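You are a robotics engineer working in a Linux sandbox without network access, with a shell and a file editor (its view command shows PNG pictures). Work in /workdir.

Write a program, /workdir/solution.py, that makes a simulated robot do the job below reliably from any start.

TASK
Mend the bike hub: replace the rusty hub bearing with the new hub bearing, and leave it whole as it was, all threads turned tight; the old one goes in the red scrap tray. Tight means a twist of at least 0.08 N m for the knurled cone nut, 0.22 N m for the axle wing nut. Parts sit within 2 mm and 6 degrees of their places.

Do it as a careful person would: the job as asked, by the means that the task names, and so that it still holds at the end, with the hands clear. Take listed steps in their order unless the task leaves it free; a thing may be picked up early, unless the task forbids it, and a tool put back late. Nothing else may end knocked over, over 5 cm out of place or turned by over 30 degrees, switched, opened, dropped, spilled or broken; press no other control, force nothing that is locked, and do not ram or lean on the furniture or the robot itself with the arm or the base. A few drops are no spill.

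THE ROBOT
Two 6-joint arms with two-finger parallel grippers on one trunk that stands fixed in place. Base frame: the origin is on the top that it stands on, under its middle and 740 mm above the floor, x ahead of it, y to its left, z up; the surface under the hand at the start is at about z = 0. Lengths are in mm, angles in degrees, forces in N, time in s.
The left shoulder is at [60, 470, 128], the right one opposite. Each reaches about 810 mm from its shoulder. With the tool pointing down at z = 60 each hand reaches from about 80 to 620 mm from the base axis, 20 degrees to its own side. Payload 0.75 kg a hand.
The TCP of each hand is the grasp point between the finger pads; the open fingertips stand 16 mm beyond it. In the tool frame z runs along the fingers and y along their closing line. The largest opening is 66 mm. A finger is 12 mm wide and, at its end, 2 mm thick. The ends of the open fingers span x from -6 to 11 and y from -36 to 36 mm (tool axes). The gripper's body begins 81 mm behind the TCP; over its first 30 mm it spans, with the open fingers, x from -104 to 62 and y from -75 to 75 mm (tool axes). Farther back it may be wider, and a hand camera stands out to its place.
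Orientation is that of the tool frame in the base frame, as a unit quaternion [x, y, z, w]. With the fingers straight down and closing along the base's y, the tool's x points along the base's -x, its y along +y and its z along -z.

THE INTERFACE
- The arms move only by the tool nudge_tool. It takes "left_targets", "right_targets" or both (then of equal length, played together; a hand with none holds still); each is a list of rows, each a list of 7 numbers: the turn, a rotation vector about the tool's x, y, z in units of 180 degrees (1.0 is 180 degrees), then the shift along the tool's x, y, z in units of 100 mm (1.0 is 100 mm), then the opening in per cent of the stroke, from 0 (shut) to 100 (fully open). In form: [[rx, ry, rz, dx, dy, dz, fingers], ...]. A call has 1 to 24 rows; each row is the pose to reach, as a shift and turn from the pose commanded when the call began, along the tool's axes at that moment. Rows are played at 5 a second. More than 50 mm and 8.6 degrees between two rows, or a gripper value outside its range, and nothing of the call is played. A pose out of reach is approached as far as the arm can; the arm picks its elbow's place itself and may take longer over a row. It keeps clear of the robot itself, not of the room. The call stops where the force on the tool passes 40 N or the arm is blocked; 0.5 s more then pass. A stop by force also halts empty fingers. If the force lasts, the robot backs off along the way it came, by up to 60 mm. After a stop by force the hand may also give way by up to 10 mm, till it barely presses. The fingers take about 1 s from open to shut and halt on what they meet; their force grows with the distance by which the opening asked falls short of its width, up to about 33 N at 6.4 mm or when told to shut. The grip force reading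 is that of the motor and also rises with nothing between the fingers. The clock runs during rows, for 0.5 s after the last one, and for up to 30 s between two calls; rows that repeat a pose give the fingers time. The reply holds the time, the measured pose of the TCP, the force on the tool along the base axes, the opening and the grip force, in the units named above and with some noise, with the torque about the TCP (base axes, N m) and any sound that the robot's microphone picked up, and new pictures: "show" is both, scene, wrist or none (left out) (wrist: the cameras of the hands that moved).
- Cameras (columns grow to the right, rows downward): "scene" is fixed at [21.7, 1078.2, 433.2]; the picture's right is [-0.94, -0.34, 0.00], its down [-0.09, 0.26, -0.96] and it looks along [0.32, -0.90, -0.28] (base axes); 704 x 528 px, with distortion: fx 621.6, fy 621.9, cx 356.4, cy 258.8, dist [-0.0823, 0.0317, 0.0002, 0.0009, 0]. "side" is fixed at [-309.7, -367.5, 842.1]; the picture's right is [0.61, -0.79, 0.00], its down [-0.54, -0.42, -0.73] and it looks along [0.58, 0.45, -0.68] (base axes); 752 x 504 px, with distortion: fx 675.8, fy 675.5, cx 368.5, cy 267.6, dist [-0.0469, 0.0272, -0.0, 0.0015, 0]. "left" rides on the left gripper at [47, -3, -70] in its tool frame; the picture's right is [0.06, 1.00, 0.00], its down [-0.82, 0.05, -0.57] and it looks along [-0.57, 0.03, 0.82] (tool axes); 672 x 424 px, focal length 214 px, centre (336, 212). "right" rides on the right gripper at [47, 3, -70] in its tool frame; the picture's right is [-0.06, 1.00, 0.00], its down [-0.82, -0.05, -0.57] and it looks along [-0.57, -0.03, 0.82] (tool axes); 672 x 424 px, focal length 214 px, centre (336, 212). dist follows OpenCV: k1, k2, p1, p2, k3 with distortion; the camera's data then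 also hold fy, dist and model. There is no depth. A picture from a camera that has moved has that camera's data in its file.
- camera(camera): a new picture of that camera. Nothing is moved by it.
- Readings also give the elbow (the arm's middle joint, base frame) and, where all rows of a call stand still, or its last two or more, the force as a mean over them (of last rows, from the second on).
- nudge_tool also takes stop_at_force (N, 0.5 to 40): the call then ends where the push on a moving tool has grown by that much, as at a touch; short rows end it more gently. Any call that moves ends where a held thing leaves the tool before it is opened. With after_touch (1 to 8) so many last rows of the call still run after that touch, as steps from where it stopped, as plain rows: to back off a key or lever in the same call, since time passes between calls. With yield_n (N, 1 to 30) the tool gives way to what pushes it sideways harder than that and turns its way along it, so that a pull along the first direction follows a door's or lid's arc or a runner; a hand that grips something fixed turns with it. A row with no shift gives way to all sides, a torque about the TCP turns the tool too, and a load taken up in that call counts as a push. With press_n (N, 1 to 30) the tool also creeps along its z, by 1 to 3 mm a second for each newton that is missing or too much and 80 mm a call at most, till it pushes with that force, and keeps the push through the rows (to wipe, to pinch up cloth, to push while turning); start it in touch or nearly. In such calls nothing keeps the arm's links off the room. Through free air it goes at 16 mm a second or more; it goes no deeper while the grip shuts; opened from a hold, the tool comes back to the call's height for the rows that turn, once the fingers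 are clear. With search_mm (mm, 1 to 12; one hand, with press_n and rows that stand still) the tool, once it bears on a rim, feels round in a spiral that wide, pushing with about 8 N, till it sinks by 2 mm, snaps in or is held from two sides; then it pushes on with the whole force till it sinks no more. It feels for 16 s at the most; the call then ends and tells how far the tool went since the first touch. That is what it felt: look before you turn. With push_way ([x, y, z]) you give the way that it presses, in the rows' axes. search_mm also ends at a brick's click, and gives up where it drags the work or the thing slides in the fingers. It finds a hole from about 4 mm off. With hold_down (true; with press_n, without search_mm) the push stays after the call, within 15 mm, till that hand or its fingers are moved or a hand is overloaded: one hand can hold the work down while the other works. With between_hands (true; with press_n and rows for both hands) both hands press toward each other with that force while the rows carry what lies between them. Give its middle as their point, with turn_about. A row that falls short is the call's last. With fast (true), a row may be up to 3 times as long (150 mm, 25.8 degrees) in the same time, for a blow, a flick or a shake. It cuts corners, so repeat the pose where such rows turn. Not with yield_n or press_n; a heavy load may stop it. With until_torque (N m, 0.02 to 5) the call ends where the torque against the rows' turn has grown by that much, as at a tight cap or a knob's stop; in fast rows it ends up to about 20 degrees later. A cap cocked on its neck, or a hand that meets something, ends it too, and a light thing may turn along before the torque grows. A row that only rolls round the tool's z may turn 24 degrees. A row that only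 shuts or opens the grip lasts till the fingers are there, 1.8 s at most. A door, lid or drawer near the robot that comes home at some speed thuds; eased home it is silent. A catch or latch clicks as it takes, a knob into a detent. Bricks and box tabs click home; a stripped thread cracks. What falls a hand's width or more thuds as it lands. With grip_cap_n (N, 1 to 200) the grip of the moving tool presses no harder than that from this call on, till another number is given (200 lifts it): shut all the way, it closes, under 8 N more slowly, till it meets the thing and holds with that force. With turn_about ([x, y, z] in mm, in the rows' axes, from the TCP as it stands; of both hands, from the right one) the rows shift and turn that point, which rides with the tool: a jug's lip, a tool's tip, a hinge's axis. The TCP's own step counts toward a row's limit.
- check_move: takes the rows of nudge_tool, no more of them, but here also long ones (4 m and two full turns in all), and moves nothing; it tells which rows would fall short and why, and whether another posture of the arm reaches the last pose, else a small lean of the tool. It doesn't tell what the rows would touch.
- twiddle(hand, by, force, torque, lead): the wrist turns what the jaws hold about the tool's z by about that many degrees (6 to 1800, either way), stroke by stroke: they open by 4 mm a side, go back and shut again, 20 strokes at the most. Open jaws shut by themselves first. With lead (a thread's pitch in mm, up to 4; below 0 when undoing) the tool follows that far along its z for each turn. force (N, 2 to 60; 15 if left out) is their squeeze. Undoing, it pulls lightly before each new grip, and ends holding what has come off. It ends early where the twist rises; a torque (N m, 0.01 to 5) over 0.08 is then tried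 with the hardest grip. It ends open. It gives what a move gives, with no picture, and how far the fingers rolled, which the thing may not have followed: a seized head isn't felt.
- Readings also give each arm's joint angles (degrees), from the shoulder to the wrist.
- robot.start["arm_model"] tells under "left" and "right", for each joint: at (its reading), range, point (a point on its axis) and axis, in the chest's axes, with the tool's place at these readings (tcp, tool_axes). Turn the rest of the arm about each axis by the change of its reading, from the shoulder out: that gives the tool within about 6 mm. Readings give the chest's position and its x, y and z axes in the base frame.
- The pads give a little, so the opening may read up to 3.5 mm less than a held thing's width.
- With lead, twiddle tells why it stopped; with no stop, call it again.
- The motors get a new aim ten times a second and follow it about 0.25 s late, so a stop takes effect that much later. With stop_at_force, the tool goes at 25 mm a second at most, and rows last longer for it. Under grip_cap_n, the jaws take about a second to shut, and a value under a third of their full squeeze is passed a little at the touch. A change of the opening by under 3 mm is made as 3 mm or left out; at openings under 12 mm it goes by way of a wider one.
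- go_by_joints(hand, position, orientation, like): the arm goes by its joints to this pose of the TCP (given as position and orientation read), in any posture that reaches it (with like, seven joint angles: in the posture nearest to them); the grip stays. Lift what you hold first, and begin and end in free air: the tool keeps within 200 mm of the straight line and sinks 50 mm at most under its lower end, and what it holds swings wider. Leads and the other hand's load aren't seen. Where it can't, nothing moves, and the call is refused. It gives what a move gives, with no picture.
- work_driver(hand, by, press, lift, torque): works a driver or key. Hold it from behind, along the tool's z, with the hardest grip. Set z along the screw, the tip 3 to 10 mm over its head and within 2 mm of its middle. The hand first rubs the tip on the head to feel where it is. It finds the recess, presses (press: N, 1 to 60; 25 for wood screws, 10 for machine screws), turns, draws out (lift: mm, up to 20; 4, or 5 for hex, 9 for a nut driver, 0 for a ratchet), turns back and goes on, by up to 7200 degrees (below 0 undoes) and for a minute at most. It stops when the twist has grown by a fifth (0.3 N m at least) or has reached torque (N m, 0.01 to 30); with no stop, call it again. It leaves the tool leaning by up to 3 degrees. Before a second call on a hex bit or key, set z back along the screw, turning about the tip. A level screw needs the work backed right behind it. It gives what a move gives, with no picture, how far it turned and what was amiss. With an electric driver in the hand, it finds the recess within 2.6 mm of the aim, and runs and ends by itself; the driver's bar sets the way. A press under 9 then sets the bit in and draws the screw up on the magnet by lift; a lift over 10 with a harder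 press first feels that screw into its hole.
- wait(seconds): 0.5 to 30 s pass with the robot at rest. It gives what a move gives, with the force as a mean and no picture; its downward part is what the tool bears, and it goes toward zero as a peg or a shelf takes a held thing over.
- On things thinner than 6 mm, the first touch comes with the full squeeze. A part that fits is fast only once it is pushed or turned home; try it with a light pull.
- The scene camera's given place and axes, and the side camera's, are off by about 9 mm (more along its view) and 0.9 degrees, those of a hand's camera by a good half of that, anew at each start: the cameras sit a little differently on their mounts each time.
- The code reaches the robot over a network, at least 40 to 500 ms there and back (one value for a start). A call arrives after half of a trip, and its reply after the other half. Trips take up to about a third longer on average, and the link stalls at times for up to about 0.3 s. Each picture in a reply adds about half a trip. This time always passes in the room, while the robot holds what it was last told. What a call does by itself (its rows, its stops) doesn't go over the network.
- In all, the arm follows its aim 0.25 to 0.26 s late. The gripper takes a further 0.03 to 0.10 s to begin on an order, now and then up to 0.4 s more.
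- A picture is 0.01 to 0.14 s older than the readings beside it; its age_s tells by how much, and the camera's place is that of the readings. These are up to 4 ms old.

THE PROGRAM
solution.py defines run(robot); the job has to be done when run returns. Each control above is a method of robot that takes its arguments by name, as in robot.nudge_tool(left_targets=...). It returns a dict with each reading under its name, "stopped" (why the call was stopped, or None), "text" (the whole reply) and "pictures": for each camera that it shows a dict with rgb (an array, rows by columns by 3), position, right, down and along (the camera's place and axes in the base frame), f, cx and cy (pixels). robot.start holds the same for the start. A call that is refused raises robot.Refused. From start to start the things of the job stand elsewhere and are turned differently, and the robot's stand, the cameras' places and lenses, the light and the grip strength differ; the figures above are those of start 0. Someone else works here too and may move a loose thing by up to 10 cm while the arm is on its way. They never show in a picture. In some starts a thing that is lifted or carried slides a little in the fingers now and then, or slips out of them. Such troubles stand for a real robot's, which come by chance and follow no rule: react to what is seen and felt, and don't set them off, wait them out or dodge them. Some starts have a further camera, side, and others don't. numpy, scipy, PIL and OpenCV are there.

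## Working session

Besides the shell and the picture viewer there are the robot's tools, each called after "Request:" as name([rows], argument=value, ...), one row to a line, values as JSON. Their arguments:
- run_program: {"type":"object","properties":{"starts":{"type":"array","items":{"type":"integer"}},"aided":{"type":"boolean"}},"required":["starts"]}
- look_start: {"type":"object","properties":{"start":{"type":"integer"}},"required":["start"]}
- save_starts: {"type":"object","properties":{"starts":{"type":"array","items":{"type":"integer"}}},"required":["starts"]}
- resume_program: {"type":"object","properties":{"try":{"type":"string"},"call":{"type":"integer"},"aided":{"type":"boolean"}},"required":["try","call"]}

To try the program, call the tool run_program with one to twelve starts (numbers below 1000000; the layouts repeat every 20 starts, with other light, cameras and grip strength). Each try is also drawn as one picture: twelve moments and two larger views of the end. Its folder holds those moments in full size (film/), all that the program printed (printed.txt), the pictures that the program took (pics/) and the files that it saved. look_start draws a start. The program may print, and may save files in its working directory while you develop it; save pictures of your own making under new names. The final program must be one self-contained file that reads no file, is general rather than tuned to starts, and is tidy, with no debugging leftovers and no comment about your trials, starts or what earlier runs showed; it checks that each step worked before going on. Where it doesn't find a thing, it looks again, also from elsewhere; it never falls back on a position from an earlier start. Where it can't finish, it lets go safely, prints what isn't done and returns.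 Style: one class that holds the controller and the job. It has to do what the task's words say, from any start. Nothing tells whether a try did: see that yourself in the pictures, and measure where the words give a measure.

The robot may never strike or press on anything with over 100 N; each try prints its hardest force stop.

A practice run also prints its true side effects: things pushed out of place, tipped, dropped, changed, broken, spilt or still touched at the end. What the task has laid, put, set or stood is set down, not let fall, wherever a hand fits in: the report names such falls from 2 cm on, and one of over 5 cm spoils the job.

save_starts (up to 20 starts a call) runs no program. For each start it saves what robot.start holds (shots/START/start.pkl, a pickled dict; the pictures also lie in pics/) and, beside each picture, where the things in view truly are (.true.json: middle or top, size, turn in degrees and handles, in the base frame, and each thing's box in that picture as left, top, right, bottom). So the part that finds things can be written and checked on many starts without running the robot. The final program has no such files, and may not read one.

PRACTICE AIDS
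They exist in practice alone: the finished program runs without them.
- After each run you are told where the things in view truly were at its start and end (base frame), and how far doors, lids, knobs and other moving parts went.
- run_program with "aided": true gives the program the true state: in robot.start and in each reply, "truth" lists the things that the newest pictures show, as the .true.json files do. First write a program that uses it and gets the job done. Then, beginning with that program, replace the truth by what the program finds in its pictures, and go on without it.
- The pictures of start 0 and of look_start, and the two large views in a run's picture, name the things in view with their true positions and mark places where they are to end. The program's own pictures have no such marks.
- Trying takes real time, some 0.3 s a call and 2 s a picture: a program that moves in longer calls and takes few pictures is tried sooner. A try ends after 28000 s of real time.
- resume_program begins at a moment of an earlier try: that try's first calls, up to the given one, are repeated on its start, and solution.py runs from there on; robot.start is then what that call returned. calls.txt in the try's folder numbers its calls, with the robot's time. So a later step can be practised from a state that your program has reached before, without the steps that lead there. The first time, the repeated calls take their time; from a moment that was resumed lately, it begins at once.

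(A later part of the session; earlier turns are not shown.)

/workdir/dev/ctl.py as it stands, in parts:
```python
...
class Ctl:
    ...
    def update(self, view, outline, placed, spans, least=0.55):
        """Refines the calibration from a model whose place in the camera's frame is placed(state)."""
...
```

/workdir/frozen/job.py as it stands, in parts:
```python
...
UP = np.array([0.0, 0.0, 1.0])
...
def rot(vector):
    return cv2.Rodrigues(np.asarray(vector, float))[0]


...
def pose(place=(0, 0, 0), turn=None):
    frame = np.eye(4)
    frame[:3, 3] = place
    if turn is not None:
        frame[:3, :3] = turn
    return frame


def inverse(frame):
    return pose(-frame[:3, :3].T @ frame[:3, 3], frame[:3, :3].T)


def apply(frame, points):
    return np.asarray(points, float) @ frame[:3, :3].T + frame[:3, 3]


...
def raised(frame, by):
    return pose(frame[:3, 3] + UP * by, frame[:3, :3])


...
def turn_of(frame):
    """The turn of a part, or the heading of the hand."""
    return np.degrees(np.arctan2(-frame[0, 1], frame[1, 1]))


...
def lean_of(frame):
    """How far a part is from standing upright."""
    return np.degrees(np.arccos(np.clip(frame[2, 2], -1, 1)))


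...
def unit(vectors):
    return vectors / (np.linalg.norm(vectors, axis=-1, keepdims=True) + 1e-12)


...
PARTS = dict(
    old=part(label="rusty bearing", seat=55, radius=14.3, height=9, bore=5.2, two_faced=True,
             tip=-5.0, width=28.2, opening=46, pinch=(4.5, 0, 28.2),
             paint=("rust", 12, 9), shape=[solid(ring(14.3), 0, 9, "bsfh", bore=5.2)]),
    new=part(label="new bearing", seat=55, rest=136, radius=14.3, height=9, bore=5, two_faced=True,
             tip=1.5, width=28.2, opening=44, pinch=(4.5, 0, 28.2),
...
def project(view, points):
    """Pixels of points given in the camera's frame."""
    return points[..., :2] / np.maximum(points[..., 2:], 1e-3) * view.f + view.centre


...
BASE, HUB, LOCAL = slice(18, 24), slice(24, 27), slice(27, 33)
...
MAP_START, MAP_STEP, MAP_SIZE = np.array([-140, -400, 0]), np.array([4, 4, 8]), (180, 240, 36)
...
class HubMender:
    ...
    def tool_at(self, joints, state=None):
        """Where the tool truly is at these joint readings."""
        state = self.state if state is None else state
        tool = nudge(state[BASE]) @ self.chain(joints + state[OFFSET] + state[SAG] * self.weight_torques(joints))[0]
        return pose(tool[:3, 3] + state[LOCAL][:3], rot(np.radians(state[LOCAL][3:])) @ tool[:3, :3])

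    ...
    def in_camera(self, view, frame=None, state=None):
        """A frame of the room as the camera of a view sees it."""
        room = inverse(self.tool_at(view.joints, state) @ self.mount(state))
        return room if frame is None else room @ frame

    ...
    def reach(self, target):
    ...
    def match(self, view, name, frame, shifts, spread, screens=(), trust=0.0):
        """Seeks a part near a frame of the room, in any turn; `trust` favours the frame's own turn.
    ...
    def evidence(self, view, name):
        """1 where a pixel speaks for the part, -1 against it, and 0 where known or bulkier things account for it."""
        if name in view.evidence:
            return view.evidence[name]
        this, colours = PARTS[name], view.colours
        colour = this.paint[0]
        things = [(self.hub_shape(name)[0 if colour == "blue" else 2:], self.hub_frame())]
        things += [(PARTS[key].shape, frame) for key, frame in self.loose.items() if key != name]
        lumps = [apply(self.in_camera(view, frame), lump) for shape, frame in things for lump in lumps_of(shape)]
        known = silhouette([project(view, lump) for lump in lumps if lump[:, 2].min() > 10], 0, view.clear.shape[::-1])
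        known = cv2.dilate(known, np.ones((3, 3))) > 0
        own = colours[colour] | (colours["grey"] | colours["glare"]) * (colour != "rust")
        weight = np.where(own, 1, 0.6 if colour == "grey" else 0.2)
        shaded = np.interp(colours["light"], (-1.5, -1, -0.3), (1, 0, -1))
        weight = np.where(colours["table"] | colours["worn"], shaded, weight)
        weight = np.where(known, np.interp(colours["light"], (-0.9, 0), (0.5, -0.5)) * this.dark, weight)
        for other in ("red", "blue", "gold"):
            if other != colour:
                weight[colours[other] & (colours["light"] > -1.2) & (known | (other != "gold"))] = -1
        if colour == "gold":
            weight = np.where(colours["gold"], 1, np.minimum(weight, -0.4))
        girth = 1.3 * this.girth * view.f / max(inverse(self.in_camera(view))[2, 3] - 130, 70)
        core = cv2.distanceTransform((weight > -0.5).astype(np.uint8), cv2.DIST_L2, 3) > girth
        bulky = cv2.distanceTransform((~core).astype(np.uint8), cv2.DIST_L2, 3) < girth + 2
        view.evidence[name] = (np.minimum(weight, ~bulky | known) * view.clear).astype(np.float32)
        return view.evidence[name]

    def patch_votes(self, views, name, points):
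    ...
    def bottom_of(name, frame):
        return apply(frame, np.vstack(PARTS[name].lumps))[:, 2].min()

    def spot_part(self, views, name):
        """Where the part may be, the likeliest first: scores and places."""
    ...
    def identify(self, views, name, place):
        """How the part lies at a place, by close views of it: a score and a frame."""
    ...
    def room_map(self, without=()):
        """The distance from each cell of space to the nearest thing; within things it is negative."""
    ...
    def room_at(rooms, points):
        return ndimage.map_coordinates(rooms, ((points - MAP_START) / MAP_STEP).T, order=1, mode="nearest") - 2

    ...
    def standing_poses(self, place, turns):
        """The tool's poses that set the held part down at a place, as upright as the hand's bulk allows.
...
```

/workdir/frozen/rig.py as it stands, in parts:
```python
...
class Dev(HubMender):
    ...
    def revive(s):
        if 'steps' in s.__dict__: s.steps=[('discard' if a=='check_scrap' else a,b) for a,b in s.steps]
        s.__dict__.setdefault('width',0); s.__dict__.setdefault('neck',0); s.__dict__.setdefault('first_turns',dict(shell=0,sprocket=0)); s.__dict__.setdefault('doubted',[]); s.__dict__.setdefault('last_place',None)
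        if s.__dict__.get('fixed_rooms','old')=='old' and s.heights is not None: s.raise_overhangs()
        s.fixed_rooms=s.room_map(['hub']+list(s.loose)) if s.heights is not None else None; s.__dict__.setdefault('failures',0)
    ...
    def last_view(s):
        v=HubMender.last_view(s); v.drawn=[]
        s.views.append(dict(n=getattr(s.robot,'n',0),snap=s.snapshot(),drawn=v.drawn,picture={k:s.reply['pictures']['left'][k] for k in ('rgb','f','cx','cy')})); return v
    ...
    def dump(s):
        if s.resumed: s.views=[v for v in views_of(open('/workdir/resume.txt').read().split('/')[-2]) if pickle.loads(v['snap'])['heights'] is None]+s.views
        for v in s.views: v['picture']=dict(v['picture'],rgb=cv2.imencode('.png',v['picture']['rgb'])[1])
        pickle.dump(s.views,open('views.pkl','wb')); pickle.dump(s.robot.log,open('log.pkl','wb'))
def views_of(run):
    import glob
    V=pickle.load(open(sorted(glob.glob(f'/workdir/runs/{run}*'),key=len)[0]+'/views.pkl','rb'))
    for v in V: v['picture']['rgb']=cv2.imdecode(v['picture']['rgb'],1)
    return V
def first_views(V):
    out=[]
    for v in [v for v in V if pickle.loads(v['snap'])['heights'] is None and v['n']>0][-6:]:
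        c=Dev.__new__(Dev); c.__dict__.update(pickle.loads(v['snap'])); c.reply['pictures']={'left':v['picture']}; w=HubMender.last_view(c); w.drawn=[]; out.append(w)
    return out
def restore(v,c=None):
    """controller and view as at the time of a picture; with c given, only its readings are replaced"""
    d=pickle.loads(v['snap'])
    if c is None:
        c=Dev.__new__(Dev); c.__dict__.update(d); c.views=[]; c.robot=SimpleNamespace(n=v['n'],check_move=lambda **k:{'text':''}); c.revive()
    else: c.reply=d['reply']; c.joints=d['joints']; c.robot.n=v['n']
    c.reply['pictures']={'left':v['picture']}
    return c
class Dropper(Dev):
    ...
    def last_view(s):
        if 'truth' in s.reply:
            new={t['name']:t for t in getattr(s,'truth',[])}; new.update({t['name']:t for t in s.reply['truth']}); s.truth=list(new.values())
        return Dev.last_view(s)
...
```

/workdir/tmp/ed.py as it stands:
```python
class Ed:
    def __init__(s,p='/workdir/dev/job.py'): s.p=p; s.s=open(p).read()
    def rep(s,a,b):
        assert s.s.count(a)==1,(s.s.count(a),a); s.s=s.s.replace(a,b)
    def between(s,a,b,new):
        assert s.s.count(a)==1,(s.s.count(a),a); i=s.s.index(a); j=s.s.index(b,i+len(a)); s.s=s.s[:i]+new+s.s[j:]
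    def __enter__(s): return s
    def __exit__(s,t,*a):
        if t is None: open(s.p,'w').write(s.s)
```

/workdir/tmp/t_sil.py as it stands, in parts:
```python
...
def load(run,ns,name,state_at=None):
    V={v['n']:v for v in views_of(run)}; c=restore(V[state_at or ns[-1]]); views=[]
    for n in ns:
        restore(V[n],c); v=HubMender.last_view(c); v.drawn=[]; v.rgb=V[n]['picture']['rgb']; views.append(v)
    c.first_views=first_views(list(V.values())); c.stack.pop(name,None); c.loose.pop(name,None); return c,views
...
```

View /workdir/tmp/a.png

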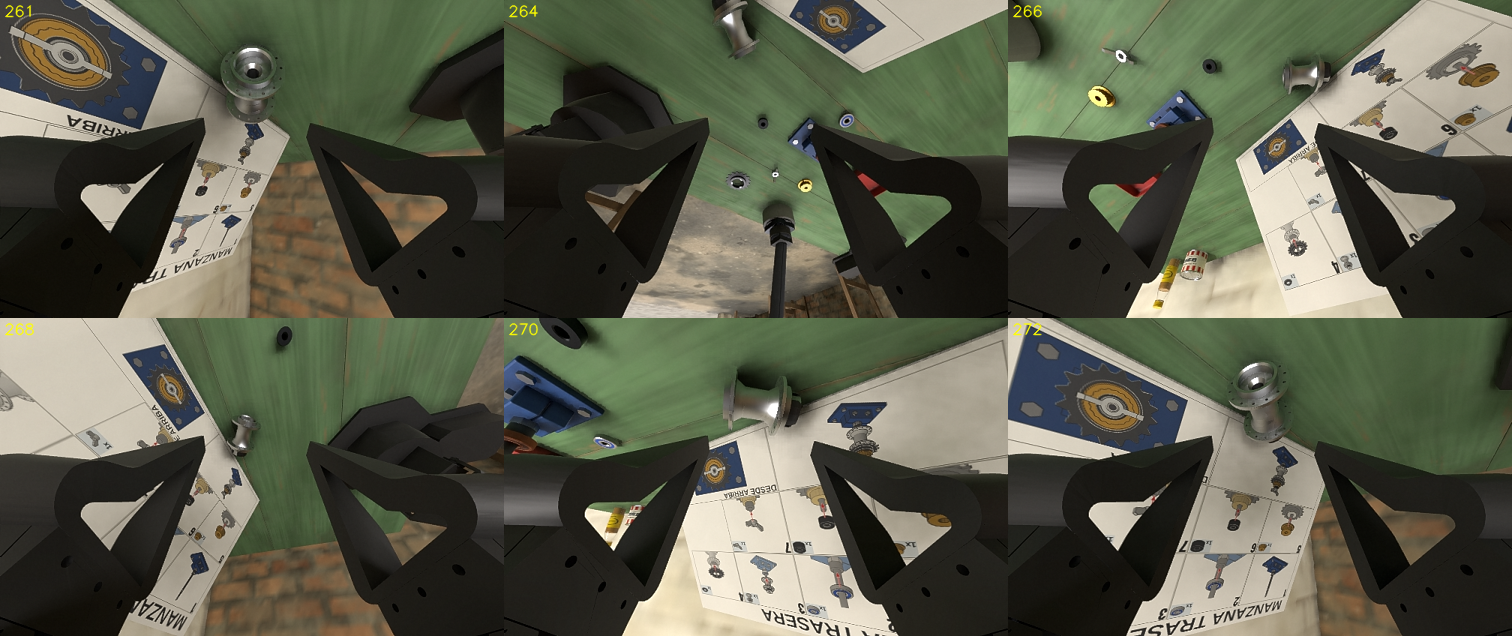

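```bash
cd /workdir; cat > tmp/e27.py <<'EOF'
import sys; sys.path.insert(0,'tmp')
from ed import Ed
with Ed() as e:
    e.rep('''            leaning = pose(turn=rot(np.radians(lean) * unit(np.cross(-inverse(self.grasp)[:3, 2], UP))))
            leaning = raised(leaning, -self.bottom_of(self.held, leaning))
''','''            leaning = pose(turn=rot(np.radians(lean) * unit(np.cross(-inverse(self.grasp)[:3, 2], UP))))
            leaning = pose((*-apply(leaning, this.middle)[:2], -self.bottom_of(self.held, leaning))) @ leaning
''')
    e.rep('''        rooms, radius = self.room_map(), PARTS[self.held].radius
''','''        rooms, stance = self.room_map(), self.standing_poses((0, 0, 0), range(0, 360, 30))
        radius = np.hypot(*apply(stance[0] @ self.grasp, np.vstack(PARTS[self.held].lumps))[:, :2].T).max()
''')
    e.rep('''        stance = self.standing_poses((0, 0, 0), range(0, 360, 30))
        for index in [index''','''        for index in [index''')
EOF
python3 tmp/e27.py
cat > tmp/replay.py <<'EOF'
import sys,glob,json; sys.path.insert(0,'/workdir/dev')
from rig import *; from tools import *
def ctl(run,n):
    d=pickle.load(open(f'runs/{run}/mark_{n}.pkl','rb')); c=Dev.__new__(Dev); c.__dict__.update(d); c.views=[]; c.robot=SimpleNamespace(n=0,check_move=lambda **k:{'text':''}); c.revive(); c.first_views=first_views(views_of(run)); return c
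def view_from(c,run,n,gap=66):
    j=json.load(open(f'runs/{run}/pics/{n:03d}_left.json')); rgb=cv2.imread(f'runs/{run}/pics/{n:03d}_left.png')[:,:,::-1].copy()
    cam=pose(j['position'],Rotation.from_matrix(np.transpose([j[k] for k in('right','down','along')])).as_matrix()); T=cam@inverse(c.given_mount)
    st=c.state; c.state=np.zeros_like(st); q=c.reach(T); c.state=st
    if q is None: return None
    c.joints=q; c.reply=dict(c.reply,pictures={'left':dict(rgb=rgb,f=j['f'],cx=j['cx'],cy=j['cy'])},left_finger_gap=gap); v=c.last_view(); v.rgb=rgb; v.n=n; return v
EOF
cat > tmp/t_tray.py <<'EOF'
import sys; sys.path.insert(0,'tmp')
from replay import *
c=ctl('055_start319',14); del c.stack['wing']; c.state[LOCAL]=0; c.quiet=True
ims=[]
for n in (127,130,148,184,186,201,216,368):
    v=view_from(c,'054_start319',n)
    e=c.evidence(v,'wing'); p=project(v,apply(c.in_camera(v),[285,-120,10])); x,y=p.astype(int); r=50
    pad=lambda a:cv2.copyMakeBorder(a,99,99,99,99,0)[y+99-r:y+99+r,x+99-r:x+99+r]
    lv=np.log(cv2.GaussianBlur(v.rgb.astype(np.float32),(0,0),0.8)+6); red=lv[...,0]-lv[...,1]
    ims.append(np.vstack([pad(v.rgb[:,:,::-1]),pad(np.dstack([np.uint8((e+1)*127)]*3)),pad(np.dstack([np.uint8(np.clip(red*150,0,255))]*3))]))
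    print(n,np.percentile(pad(red)[pad(red)>0.3],[2,10,50,90]))
cv2.imwrite('tmp/a.png',cv2.resize(np.hstack(ims),None,fx=2,fy=2,interpolation=cv2.INTER_NEAREST))
for ns in ((130,133,135),(148,151,155,160,162,165,168,173,177),(201,)):
    V=[v for v in (view_from(c,'054_start319',n) for n in ns) if v]
    print(ns,[(round(s,2),np.round(p).astype(int).tolist()) for s,p in c.spot_part(V,'wing')])
EOF
python3 tmp/t_tray.py
```

```text
Traceback (most recent call last):
  File "/workdir/tmp/t_tray.py", line 3, in <module>
    c=ctl('055_start319',14); del c.stack['wing']; c.state[LOCAL]=0; c.quiet=True
  File "/workdir/tmp/replay.py", line 4, in ctl
    d=pickle.load(open(f'runs/{run}/mark_{n}.pkl','rb')); c=Dev.__new__(Dev); c.__dict__.update(d); c.views=[]; c.robot=SimpleNamespace(n=0,check_move=lambda **k:{'text':''}); c.revive(); c.first_views=first_views(views_of(run)); return c
                  ~~~~^^^^^^^^^^^^^^^^^^^^^^^^^^^^^^^^^
FileNotFoundError: [Errno 2] No such file or directory: 'runs/055_start319/mark_14.pkl'
```

View /workdir/tmp/a.png

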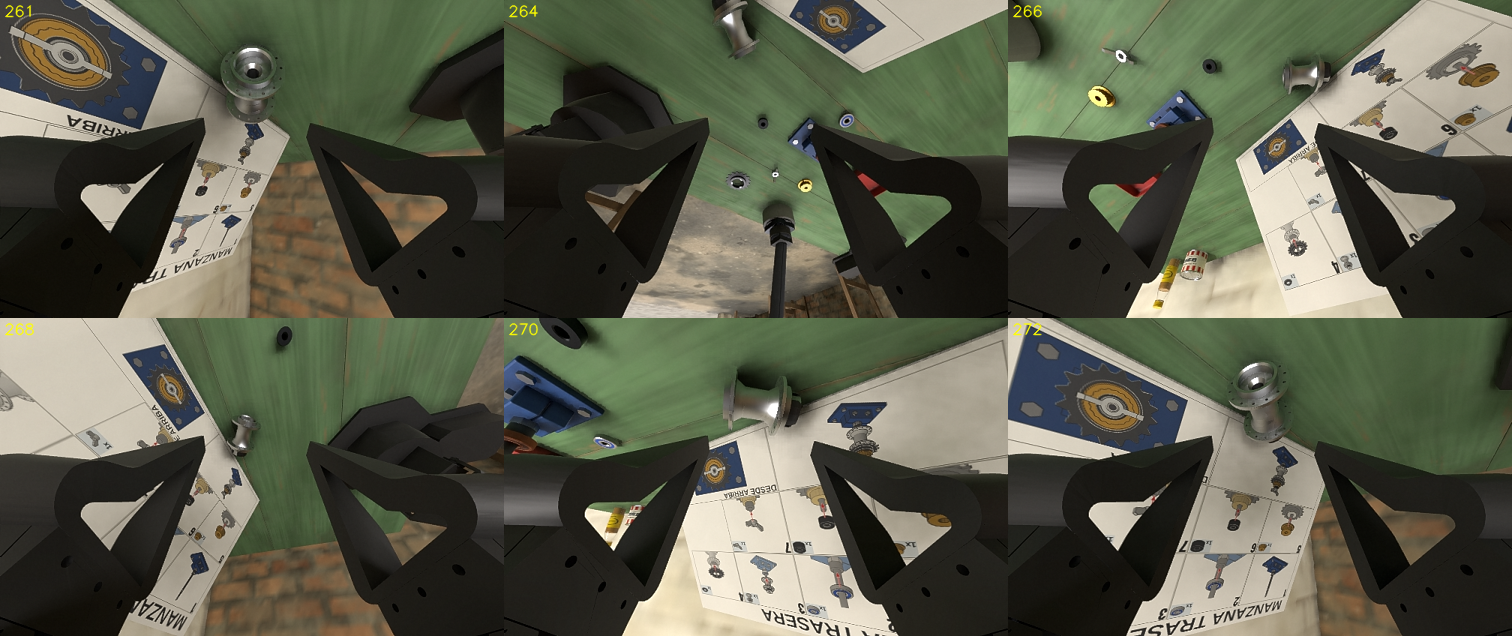

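```bash
cd /workdir; ls runs/055_start319 | grep mark | tr '\n' ' '; n=$(grep -m1 "MARK remove wing" runs/055_start319/notes.txt | awk '{print $5}'); sed -i "s/'055_start319',14/'055_start319',$n/" tmp/t_tray.py; python3 tmp/t_tray.py
```

```text
mark_115.pkl mark_12.pkl mark_132.pkl mark_194.pkl mark_215.pkl mark_244.pkl mark_355.pkl mark_428.pkl mark_442.pkl mark_495.pkl mark_556.pkl 127 [0.51 0.87 1.04 1.29]
130 [0.46 0.68 0.84 1.29]
148 [0.47 0.78 0.99 1.31]
184 [0.45 0.8  1.01 1.32]
186 [0.36 0.64 0.8  1.26]
201 [0.43 0.8  1.05 1.17]
216 [0.36 0.63 0.97 1.17]Traceback (most recent call last):
  File "/workdir/tmp/t_tray.py", line 11, in <module>
    print(n,np.percentile(pad(red)[pad(red)>0.3],[2,10,50,90]))
            ~~~~~~~~~~~~~^^^^^^^^^^^^^^^^^^^^^^^^^^^^^^^^^^^^^
    return _quantile_unchecked(
        a, q, axis, out, overwrite_input, method, keepdims, weights)
    return _ureduce(a,
                    func=_quantile_ureduce_func,
    ...<5 lines>...
                    overwrite_input=overwrite_input,
                    method=method)
    r = func(a, **kwargs)
    result = _quantile(arr,
                       quantiles=q,
    ...<2 lines>...
                       out=out,
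                       weights=wgt)
    slices_having_nans = np.isnan(arr[-1, ...])
                                  ~~~^^^^^^^^^
IndexError: index -1 is out of bounds for axis 0 with size 0
```

```bash
cd /workdir; sed -i "s/,216,368)/,216,208)/" tmp/t_tray.py; python3 tmp/t_tray.py 2>&1 | tail -3
```

```text
(130, 133, 135) [(np.float64(0.12), [278, 131, 15]), (np.float64(0.1), [280, 113, 114]), (np.float64(0.05), [263, 100, 165]), (np.float64(0.0), [236, 100, 29]), (np.float64(-0.13), [270, -52, 12]), (np.float64(-0.14), [41, 48, 10]), (np.float64(-0.14), [314, -44, 12])]
(148, 151, 155, 160, 162, 165, 168, 173, 177) [(np.float64(0.37), [285, -118, 11]), (np.float64(0.06), [235, 110, 120]), (np.float64(0.0), [260, 104, 45]), (np.float64(-0.04), [246, -45, 14]), (np.float64(-0.05), [96, 378, 8]), (np.float64(-0.06), [284, 124, 10]), (np.float64(-0.09), [453, 148, 10])]
(201,) [(np.float64(0.4), [243, 127, 165]), (np.float64(0.18), [354, 219, 7]), (np.float64(0.02), [296, -153, 10]), (np.float64(-0.05), [237, -149, 11]), (np.float64(-0.13), [214, -130, 17]), (np.float64(-0.24), [336, 100, 10]), (np.float64(-0.32), [246, -38, 10])]
```

View /workdir/tmp/a.png

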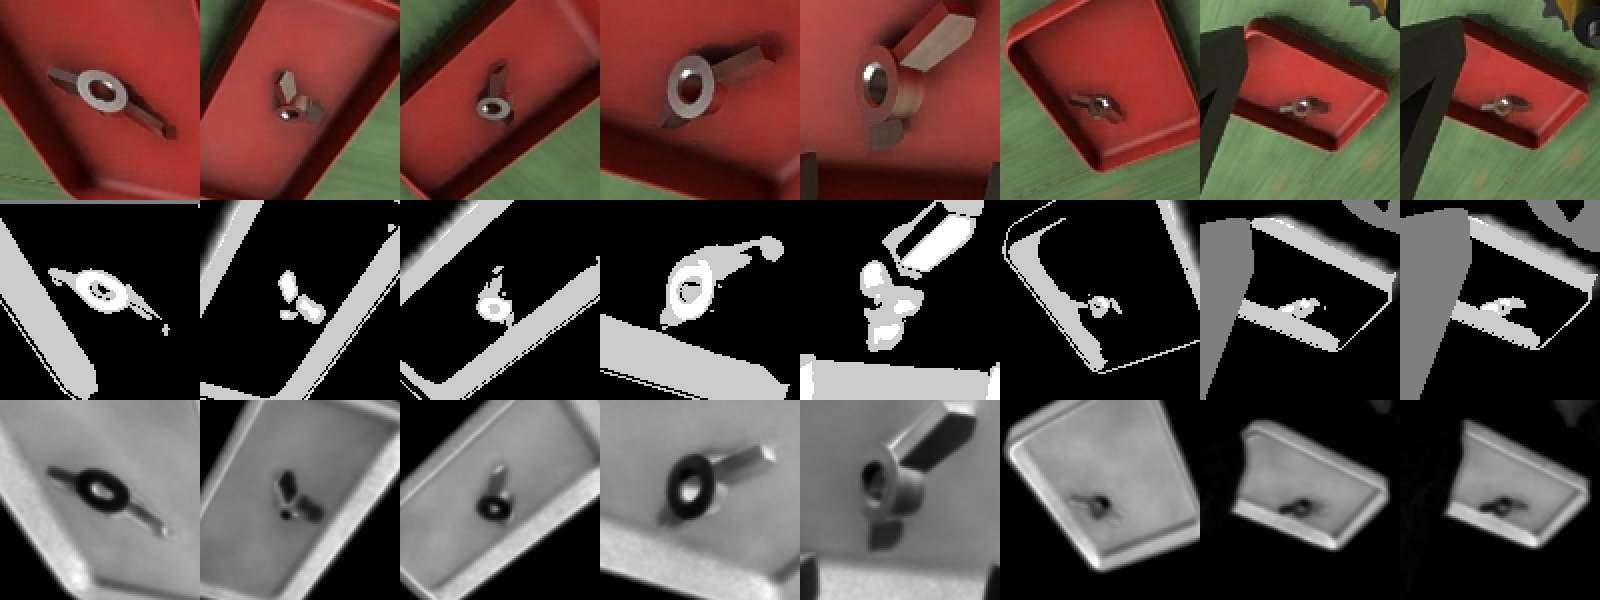

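```bash
cd /workdir; cat > tmp/t_tray2.py <<'EOF'
import sys; sys.path.insert(0,'tmp')
from replay import *
c=ctl('055_start319',12); del c.stack['wing']; c.state[LOCAL]=0; c.quiet=True
W=lambda ns,gap=66:[v for v in (view_from(c,'054_start319',n,gap) for n in ns) if v]
def show(tag,r): print(tag,'%.2f'%r[0],np.round(apply(r[1],PARTS['wing'].middle)).astype(int),'lean %.0f'%lean_of(r[1]),'turn %.0f'%turn_of(r[1]),'fixed room %.0f'%c.room_at(c.fixed_rooms,apply(r[1],PARTS['wing'].middle)[None])[0])
show('tray',c.identify(W((181,184)),'wing',np.array([285.,-118,11])))
show('tray',c.identify(W((184,)),'wing',np.array([285.,-118,11])))
show('tray',c.identify(W((184,186)),'wing',np.array([285.,-118,11])))
show('hub',c.identify(W((206,208,210)),'wing',np.array([243.,127,165])))
show('hub',c.identify(W((214,216,218)),'wing',np.array([243.,127,165])))
show('leaf',c.identify(W((220,223,225)),'wing',np.array([354.,219,7])))
for ns in ((229,232),(245,248,252),(252,257,260,262,266,271,273,275,281)):
    print(ns,[(round(float(s),2),np.round(p).astype(int).tolist()) for s,p in c.spot_part(W(ns),'wing')])
fs=sorted(glob.glob('runs/054_start319/pics/*_left.json'))
for f in fs:
    n=int(f.split('/')[-1][:3])
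    if n>170:
        j=json.load(open(f)); cam=pose(j['position'],np.transpose([j[k] for k in('right','down','along')])); T=cam@inverse(c.given_mount); print(n,np.round(T[:3,3]).astype(int).tolist(),end='; ')
EOF
python3 tmp/t_tray2.py
```

```text
tray 0.23 [ 278 -119   13] lean 44 turn -96 fixed room -17
tray 0.36 [ 278 -119   13] lean 44 turn -96 fixed room -17
tray 0.20 [ 285 -120   12] lean 98 turn -93 fixed room -18
hub 0.03 [241 115 146] lean 98 turn -145 fixed room 170
hub 0.02 [253 119 149] lean 98 turn -150 fixed room 158
leaf -0.18 [362 221   8] lean 98 turn 179 fixed room 33
(229, 232) [(0.07, [337, 426, 7]), (0.03, [418, 147, 13]), (0.01, [345, 400, 9]), (0.0, [388, 305, 8]), (-0.01, [392, 242, 10]), (-0.1, [396, 257, 8]), (-0.14, [396, 200, 8])]
(245, 248, 252) [(0.14, [360, 456, 18]), (0.13, [375, 265, 10]), (0.08, [468, 161, 10]), (-0.0, [257, 146, 20]), (-0.22, [407, 199, 8]), (-0.25, [347, 475, 7])]
(252, 257, 260, 262, 266, 271, 273, 275, 281) [(0.07, [237, 88, 122]), (0.0, [264, 96, 45]), (-0.03, [146, 425, 7]), (-0.06, [276, 124, 10]), (-0.1, [233, -42, 17]), (-0.12, [218, -139, 17]), (-0.2, [319, -44, 8])]
173 [62, -27, 241]; 177 [321, 194, 255]; 181 [321, 195, 250]; 184 [270, -96, 80]; 186 [283, -124, 59]; 189 [285, -118, 32]; 201 [157, -29, 258]; 206 [258, 122, 238]; 208 [236, 135, 236]; 210 [232, 110, 232]; 214 [251, 108, 244]; 216 [230, 121, 244]; 218 [223, 97, 244]; 220 [319, 214, 97]; 223 [340, 142, 130]; 225 [382, 219, 51]; 229 [329, 168, 251]; 232 [327, 301, 130]; 234 [372, 287, 55]; 238 [370, 277, 18]; 245 [300, 325, 249]; 248 [339, 125, 247]; 252 [292, 404, 248]; 257 [363, 97, 253]; 260 [159, 153, 250]; 262 [159, 153, 250]; 266 [173, 312, 250]; 271 [173, 315, 248]; 273 [298, 31, 250]; 275 [216, 53, 249]; 281 [146, -28, 252]; 286 [75, 21,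 248]; 290 [321, 192, 251]; 293 [322, 196, 250]; 298 [113, -86, 253]; 302 [288, 146, 122]; 304 [285, 159, 83]; 308 [275, 123, 161]; 311 [284, 134, 61]; 314 [289, 134, 32]; 326 [238, 144, 207]; 328 [202, 86, 208]; 331 [289, 130, 249]; 333 [288, 132, 248]; 335 [287, 130, 249]; 339 [161, 153, 250]; 341 [157, 153, 247]; 345 [172, 316, 250]; 349 [173, 313, 248]; 351 [368, 87, 250]; 353 [215, 1, 249]; 357 [230, 2, 254]; 361 [59, -29, 243]; 365 [321, 193, 254]; 368 [322, 196, 253]; 
```

```bash
cd /workdir; grep -n "def evidence" -A28 dev/job.py | head -5; cat > tmp/e28.py <<'EOF'
import sys; sys.path.insert(0,'tmp')
from ed import Ed
with Ed() as e:
    e.rep('''                gold=(over_red < -0.3) & (over_blue > 0.2), red=(over_red < -0.75) & (over_blue < 0.1),
''','''                gold=(over_red < -0.3) & (over_blue > 0.2), red=(over_red < -0.75) & (over_blue < 0.1),
                wall=(over_red < -1.1) & (light - over_red > -1.1),
''')
    e.rep('''        if colour == "gold":
            weight = np.where(colours["gold"]''','''        weight[colours["wall"]] = -1
        weight[colours["red"] & blemishes(view)] = 0.6
        if colour == "gold":
            weight = np.where(colours["gold"]''')
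    e.rep('''def stress_hue(colours):''','''def blemishes(view):
    """Pixels that are duller or greyer than the red round them, as steel is that mirrors the tray."""
    against = np.log(view.soft / (cv2.medianBlur(np.uint8(view.soft - 12), 41) + 12.0))
    greyer = against[..., 1] - against[..., 0]
    return (greyer > 0.2) | ((against[..., 0] < -0.25) & (greyer > -0.03))


def stress_hue(colours):''')
EOF
python3 tmp/e28.py; python3 tmp/t_tray.py | tail -3; python3 tmp/t_tray2.py | head -3
```

```text
1049:    def evidence(self, view, name):
1050-        """1 where a pixel speaks for the part, -1 against it, and 0 where known or bulkier things account for it."""
1051-        if name in view.evidence:
1052-            return view.evidence[name]
1053-        this, colours = PARTS[name], view.colours
(130, 133, 135) [(np.float64(0.53), [285, -114, 12]), (np.float64(0.12), [278, 131, 15]), (np.float64(0.1), [280, 113, 114]), (np.float64(0.05), [263, 100, 165]), (np.float64(0.0), [236, 100, 29]), (np.float64(-0.12), [306, -42, 7]), (np.float64(-0.25), [280, -36, 10])]
(148, 151, 155, 160, 162, 165, 168, 173, 177) [(np.float64(0.42), [285, -118, 11]), (np.float64(0.08), [278, 80, 151]), (np.float64(0.06), [235, 110, 120]), (np.float64(0.0), [260, 104, 45]), (np.float64(-0.05), [96, 378, 8]), (np.float64(-0.06), [284, 124, 10]), (np.float64(-0.09), [453, 148, 10])]
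(201,) [(np.float64(0.4), [283, -114, 17]), (np.float64(0.4), [243, 127, 165]), (np.float64(0.18), [354, 219, 7]), (np.float64(-0.0), [372, 112, 7]), (np.float64(-0.07), [390, 214, 13]), (np.float64(-0.24), [336, 100, 10]), (np.float64(-0.29), [247, -37, 10])]
tray 0.23 [ 282 -111   11] lean 92 turn -176 fixed room -19
tray 0.36 [ 282 -111   11] lean 92 turn -176 fixed room -19
tray 0.23 [ 286 -122   11] lean 120 turn -109 fixed room -19
```

View /workdir/tmp/a.png

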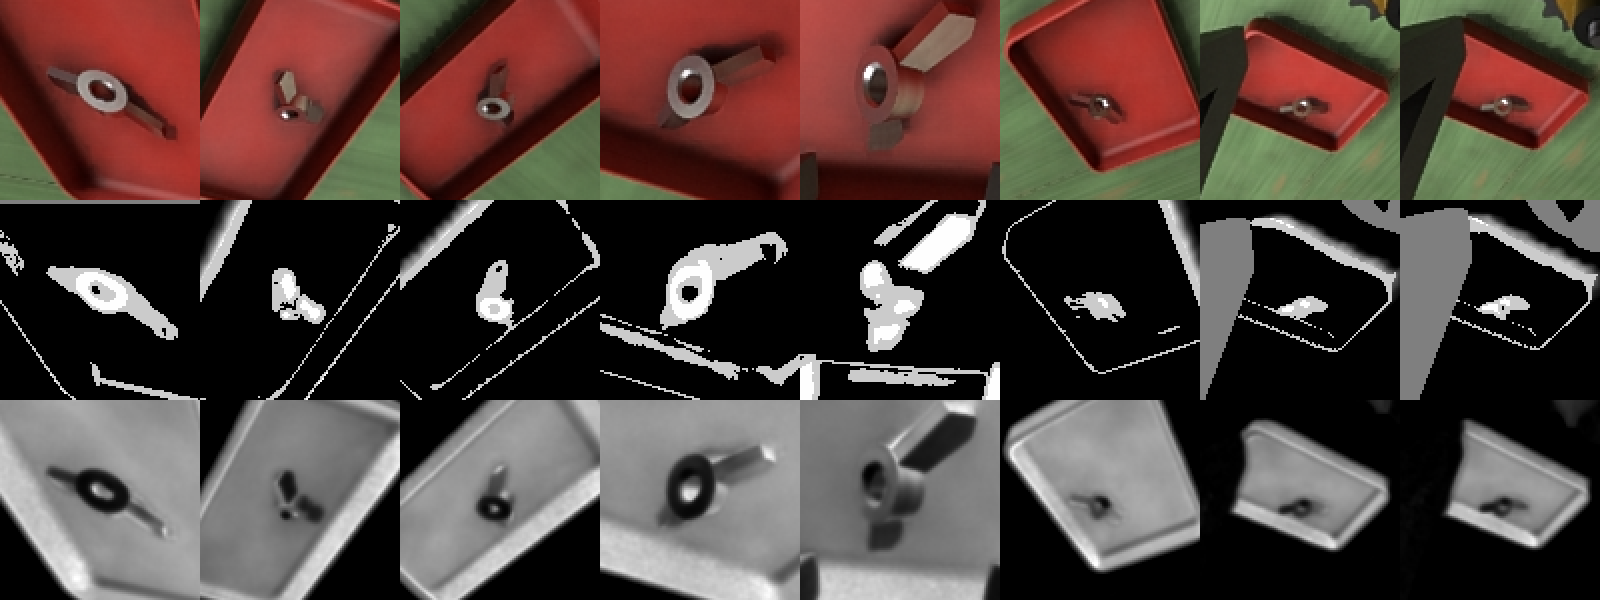

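```bash
cd /workdir; cat > tmp/t_bur.py <<'EOF'
import sys; sys.path.insert(0,'tmp')
from replay import *
c=ctl('055_start319',244)
for p in ((332,355),(353,360),(342,357),(523,90),(588,26),(9,24),(-3,-43),(-50,-195),(370,277),(289,134),(437,160),(396,334)):
    print(p,'%.0f'%c.room_at(c.fixed_rooms,np.array([[*p,40.]]))[0],end='; ')
H=c.heights; im=cv2.applyColorMap(np.uint8(np.clip(H,0,255)),cv2.COLORMAP_JET); im=cv2.resize(im,None,fx=3,fy=3,interpolation=cv2.INTER_NEAREST)
for p in ((332,355),(523,90),(588,26),(9,24),(-3,-43),(-50,-195),(370,277),(437,160)):
    k=(np.array(p)-MAP_START[:2])/4*3; cv2.circle(im,(int(k[1]),int(k[0])),4,(255,255,255),-1)
V=[v for v in views_of('055_start319') if v['n'] in (373,438,442,509)]
S=np.vstack([np.hstack([cv2.resize(v['picture']['rgb'][:,:,::-1],(428,270)) for v in V[k:k+2]]) for k in (0,2)])
cv2.imwrite('tmp/a.png',np.hstack([im[::-1,::-1],S]))
EOF
python3 tmp/t_bur.py
```

```text
(332, 355) 40; (353, 360) 19; (342, 357) 30; (523, 90) 64; (588, 26) 24; (9, 24) -21; (-3, -43) -9; (-50, -195) 28; (370, 277) 16; (289, 134) 104; (437, 160) 2; (396, 334) -18; 
```

View /workdir/tmp/a.png

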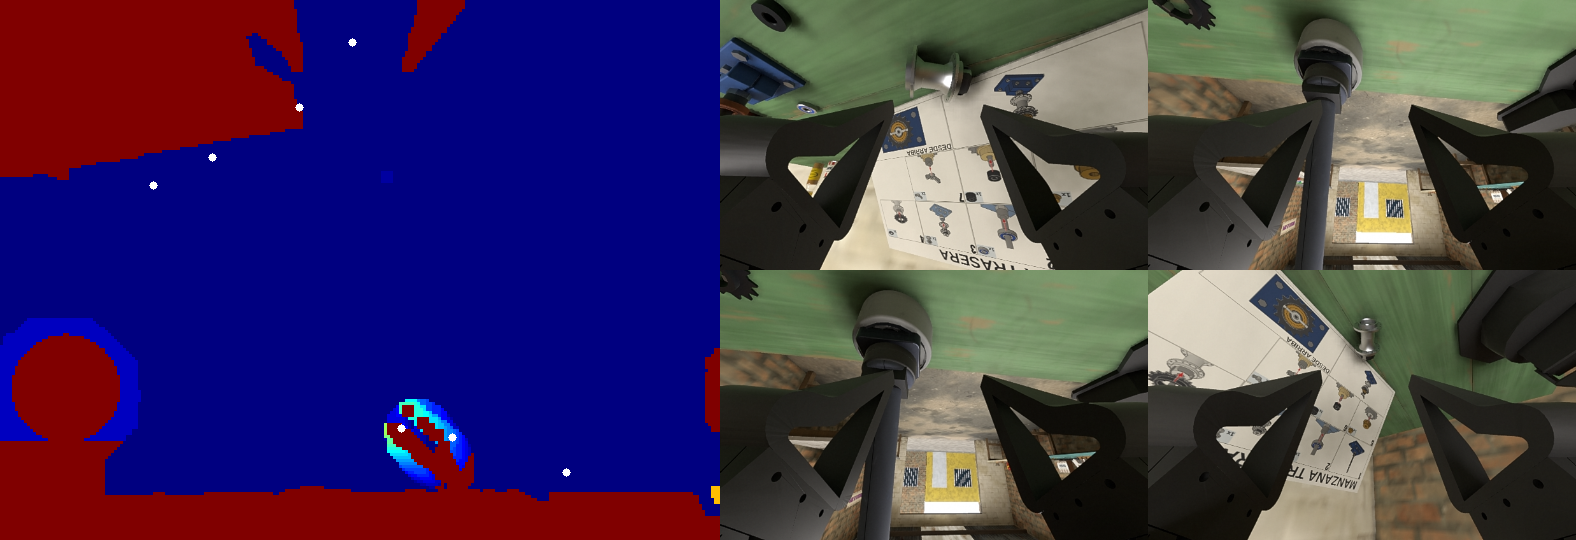

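```bash
cd /workdir; cat tmp/t_id.py | head -50; for d in runs/*; do [ -f $d/notes.txt ] && [ -f $d/views.pkl ] && n=$(grep -c identified $d/notes.txt) && [ $n -gt 0 ] && echo -n "$(basename $d):$n/$(grep -c truth $d/notes.txt) "; done; nproc; grep -n "def find_part" -A26 dev/job.py | grep note
```

```text
import sys; sys.path.insert(0,'/workdir/tmp')
from t_sil import *
T=[]
for run,far,ns,name,p in (('038_start5',[266,268,270],[277,280,283],'spacer',(335,194,6)),('038_start5',[89,91,93],[96,99,101],'wing',(236,325,9)),('038_start0',[112,114,116],[119,121,124],'wing',(292,8,7)),('038_start5',[797,799,801],[792,794],'sprocket',(259,207,130))):
    c,views=load(run,far,name); c.quiet=True; t=time.time(); fits=c.spot_part(views,name); print(run,'%.1f'%(time.time()-t),[(round(s,2),apply(f,PARTS[name].middle).round().tolist(),round(lean_of(f))) for s,f in fits])
    c,views=load(run,ns,name); s,f=c.identify(views,name,np.array(p,float)); print(s,apply(f,PARTS[name].middle),lean_of(f)); T+=tiles(c,views,name,f,60)
sheet(T,'tmp/a.png',6)
038_start0:7/26 038_start5:5/35 040_start16:1/0 041_start101:8/0 041_start103:1/0 041_start107:1/0 041_start109:1/0 041_start111:12/0 042_start101:1/0 042_start102:1/0 042_start111:1/0 043_start108:1/0 043_start112:1/0 044_start200:12/20 044_start205:14/22 044_start213:8/16 046_start114:1/0 046_start116:1/0 046_start117:1/0 047_start200:17/48 047_start205:24/81 047_start213:16/54 048_start200:29/2 049_start205:1/14 050_start205:33/107 051_start121:1/0 051_start123:7/0 051_start127:2/0 053_start129:1/0 053_start141:1/0 053_start142:16/0 053_start143:1/0 055_start312:8/0 055_start319:14/0 2
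1263-                self.note("identified", name, apply(frame, PARTS[name].middle), lean_of(frame), promise, score)
```

```bash
cd /workdir; cat > tmp/t_reg.py <<'EOF'
import sys,glob,re; sys.path.insert(0,sys.argv[1])
from rig import *
from multiprocessing import Pool
def one(run):
    V=views_of(run); FV=first_views(V); L=open(f'runs/{run}/notes.txt').read().split('\n'); out=[]
    D=[pickle.loads(v['snap']) for v in V]
    for i,l in enumerate(L):
        m=re.match(r'\[(\d+)\] identified (\w+) \[([^\]]*)\] (\S+)',l)
        if not m: continue
        n,name,p,lean=int(m[1]),m[2],np.array(m[3].split(),float),float(m[4])
        t=re.search(r"truth \[([^\]]*)\] tilt (\S+)",L[i+1]); truth=(np.array(t[1].split(','),float),t[2]) if t else None
        idx=[k for k,v in enumerate(V) if v['n']<=n]
        if not idx or D[idx[-1]]['heights'] is None or D[idx[-1]].get('fixed_rooms') is None: continue
        c=restore(V[idx[-1]]); c.quiet=True; c.first_views=FV; c.loose.pop(name,None); state=c.state.copy()
        def hz(k): return c.tool_at(D[k]['joints'])[2,3]
        def far(k): return abs(hz(k)-250)<9 and D[k]['reply']['left_finger_gap']>60
        close=[]; 
        for k in idx[::-1][:3]:
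            if far(k) or D[k]['reply']['left_finger_gap']<64: break
            close.append(k)
        rest=[k for k in idx if k<(min(close) if close else idx[-1]+1)][::-1]
        while rest and not far(rest[0]): rest.pop(0)
        fars=[]
        for k in rest[:12]:
            if not far(k): break
            fars.append(k)
        def mk(ks):
            o=[]
            for k in ks[::-1]: restore(V[k],c); o.append(c.last_view())
            return o
        F,C=mk(fars),mk(close)
        if not F: continue
        spots=c.spot_part(F,name); near=[(r,s,q) for r,(s,q) in enumerate(spots) if np.linalg.norm(q[:2]-p[:2])<30]
        place=near[0][2] if near else p
        s,f=c.identify(C+F*(len(C)<2),name,place)
        out.append(dict(run=run,n=n,name=name,was=(p,lean),truth=truth,rank=near[0][0] if near else -1,promise=near[0][1] if near else 0,others=[(a,q) for a,q in spots if np.linalg.norm(q[:2]-p[:2])>=30][:1],score=s,mid=apply(f,PARTS[name].middle),lean=lean_of(f),nc=len(C),nf=len(F)))
    return out
if __name__=='__main__':
    runs=sys.argv[3].split(',') if len(sys.argv)>3 else ['050_start205','047_start205','047_start213','048_start200','053_start142','055_start319','055_start312','051_start123','051_start127','051_start121','053_start129','053_start141','053_start143','047_start200']
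    R=sum(Pool(2).map(one,runs,1),[]); pickle.dump(R,open(sys.argv[2],'wb')); print(len(R))
EOF
time timeout 570 python3 tmp/t_reg.py frozen tmp/reg_old.pkl
```

```text
real	9m30.015s
user	0m0.501s
sys	0m0.049s
```

```bash
cd /workdir; cat > tmp/e29.py <<'EOF'
import sys; sys.path.insert(0,'tmp')
from ed import Ed
with Ed() as e:
    e.rep('''        view.evidence[name] = (np.minimum(weight, ~bulky | known) * view.clear).astype(np.float32)
        return view.evidence[name]
''','''        weight = np.minimum(weight, ~(bulky | self.before_fixed(view)) | known)
        view.evidence[name] = (weight * view.clear).astype(np.float32)
        return view.evidence[name]

    def before_fixed(self, view):
        """The pixels that look toward a place where a tall thing stands."""
        if self.fixed_rooms is None:
            return False
        lens = np.array([[view.f, 0, view.centre[0]], [0, view.f, view.centre[1]], [0, 0, 1]])
        ground = lens @ (self.in_camera(view, pose(MAP_START))[:3, [1, 0, 3]] * [*MAP_STEP[:2], 1])
        return cv2.warpPerspective(np.uint8(self.fixed_rooms[..., 4] < 6), ground, view.clear.shape[::-1]) > 0
''')
EOF
python3 tmp/e29.py; time timeout 570 python3 tmp/t_reg.py dev tmp/reg_new.pkl
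```

```text
real	9m30.008s
user	0m0.556s
sys	0m0.089s
```

```bash
cd /workdir; pkill -f t_reg.py; sed -i "s/^    return out$/    print(run,len(out),flush=True); return out/" tmp/t_reg.py; sed -i "s/^from multiprocessing import Pool/from multiprocessing import Pool; cv2.setNumThreads(1)/" tmp/t_reg.py; export OMP_NUM_THREADS=1 OPENBLAS_NUM_THREADS=1; time timeout 200 python3 tmp/t_reg.py dev tmp/x.pkl 051_start127,053_start141
```

```text
053_start141 1
051_start127 2
3
real	0m11.654s
user	0m15.405s
sys	0m0.881s
```

```bash
cd /workdir; export OMP_NUM_THREADS=1 OPENBLAS_NUM_THREADS=1; time timeout 560 python3 tmp/t_reg.py frozen tmp/reg_old.pkl 2>&1 | tail -16; free -g | head -2
```

```text
047_start205 24
050_start205 33
047_start213 16
048_start200 29
053_start142 16
055_start319 14
051_start123 7
055_start312 8
051_start121 1
051_start127 2
053_start129 1
053_start141 1
053_start143 1
               total        used        free      shared  buff/cache   available
Mem:               3           0           3           0           0           3
real	9m20.039s
user	0m0.227s
sys	0m0.095s
```

```bash
cd /workdir; pkill -f t_reg.py; sed -i "s/,'047_start200'\]/]/; s/Pool(2)/Pool(2,maxtasksperchild=1)/" tmp/t_reg.py; cat > tmp/cmp.py <<'EOF'
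import pickle,sys,numpy as np
A,B=(pickle.load(open(f,'rb')) for f in sys.argv[1:3]); same=0
f=lambda r:'r%d p%.2f o%.2f s%.2f %s l%.0f'%(r['rank'],r['promise'],r['others'][0][0] if r['others'] else -1,r['score'],np.round(r['mid']).astype(int).tolist(),r['lean'])
for a,b in zip(A,B):
    if a['rank']==b['rank'] and abs(a['score']-b['score'])<0.06 and abs(a['promise']-b['promise'])<0.08 and np.linalg.norm(a['mid']-b['mid'])<3 and abs(a['lean']-b['lean'])<8: same+=1; continue
    print(a['run'][:3]+a['run'][9:],a['n'],a['name'],a['nc'],a['nf'],'|',f(a),'|',f(b),'|',a['truth'] and (np.round(a['truth'][0]).astype(int).tolist(),a['truth'][1][:4]))
print('same',same,'of',len(A),'mean best other %.3f %.3f'%tuple(np.mean([r['others'][0][0] for r in R if r['others']]) for R in (A,B)))
EOF
export OMP_NUM_THREADS=1 OPENBLAS_NUM_THREADS=1; (timeout 900 python3 tmp/t_reg.py frozen tmp/reg_old.pkl; timeout 900 python3 tmp/t_reg.py dev tmp/reg_new.pkl) 2>&1 | grep -v "^0"; python3 tmp/cmp.py tmp/reg_old.pkl tmp/reg_new.pkl
```

```text
Still running in the background as job /tmp/bash_jobs.1000/d2dc9cb9b400 (pid 15777).
```

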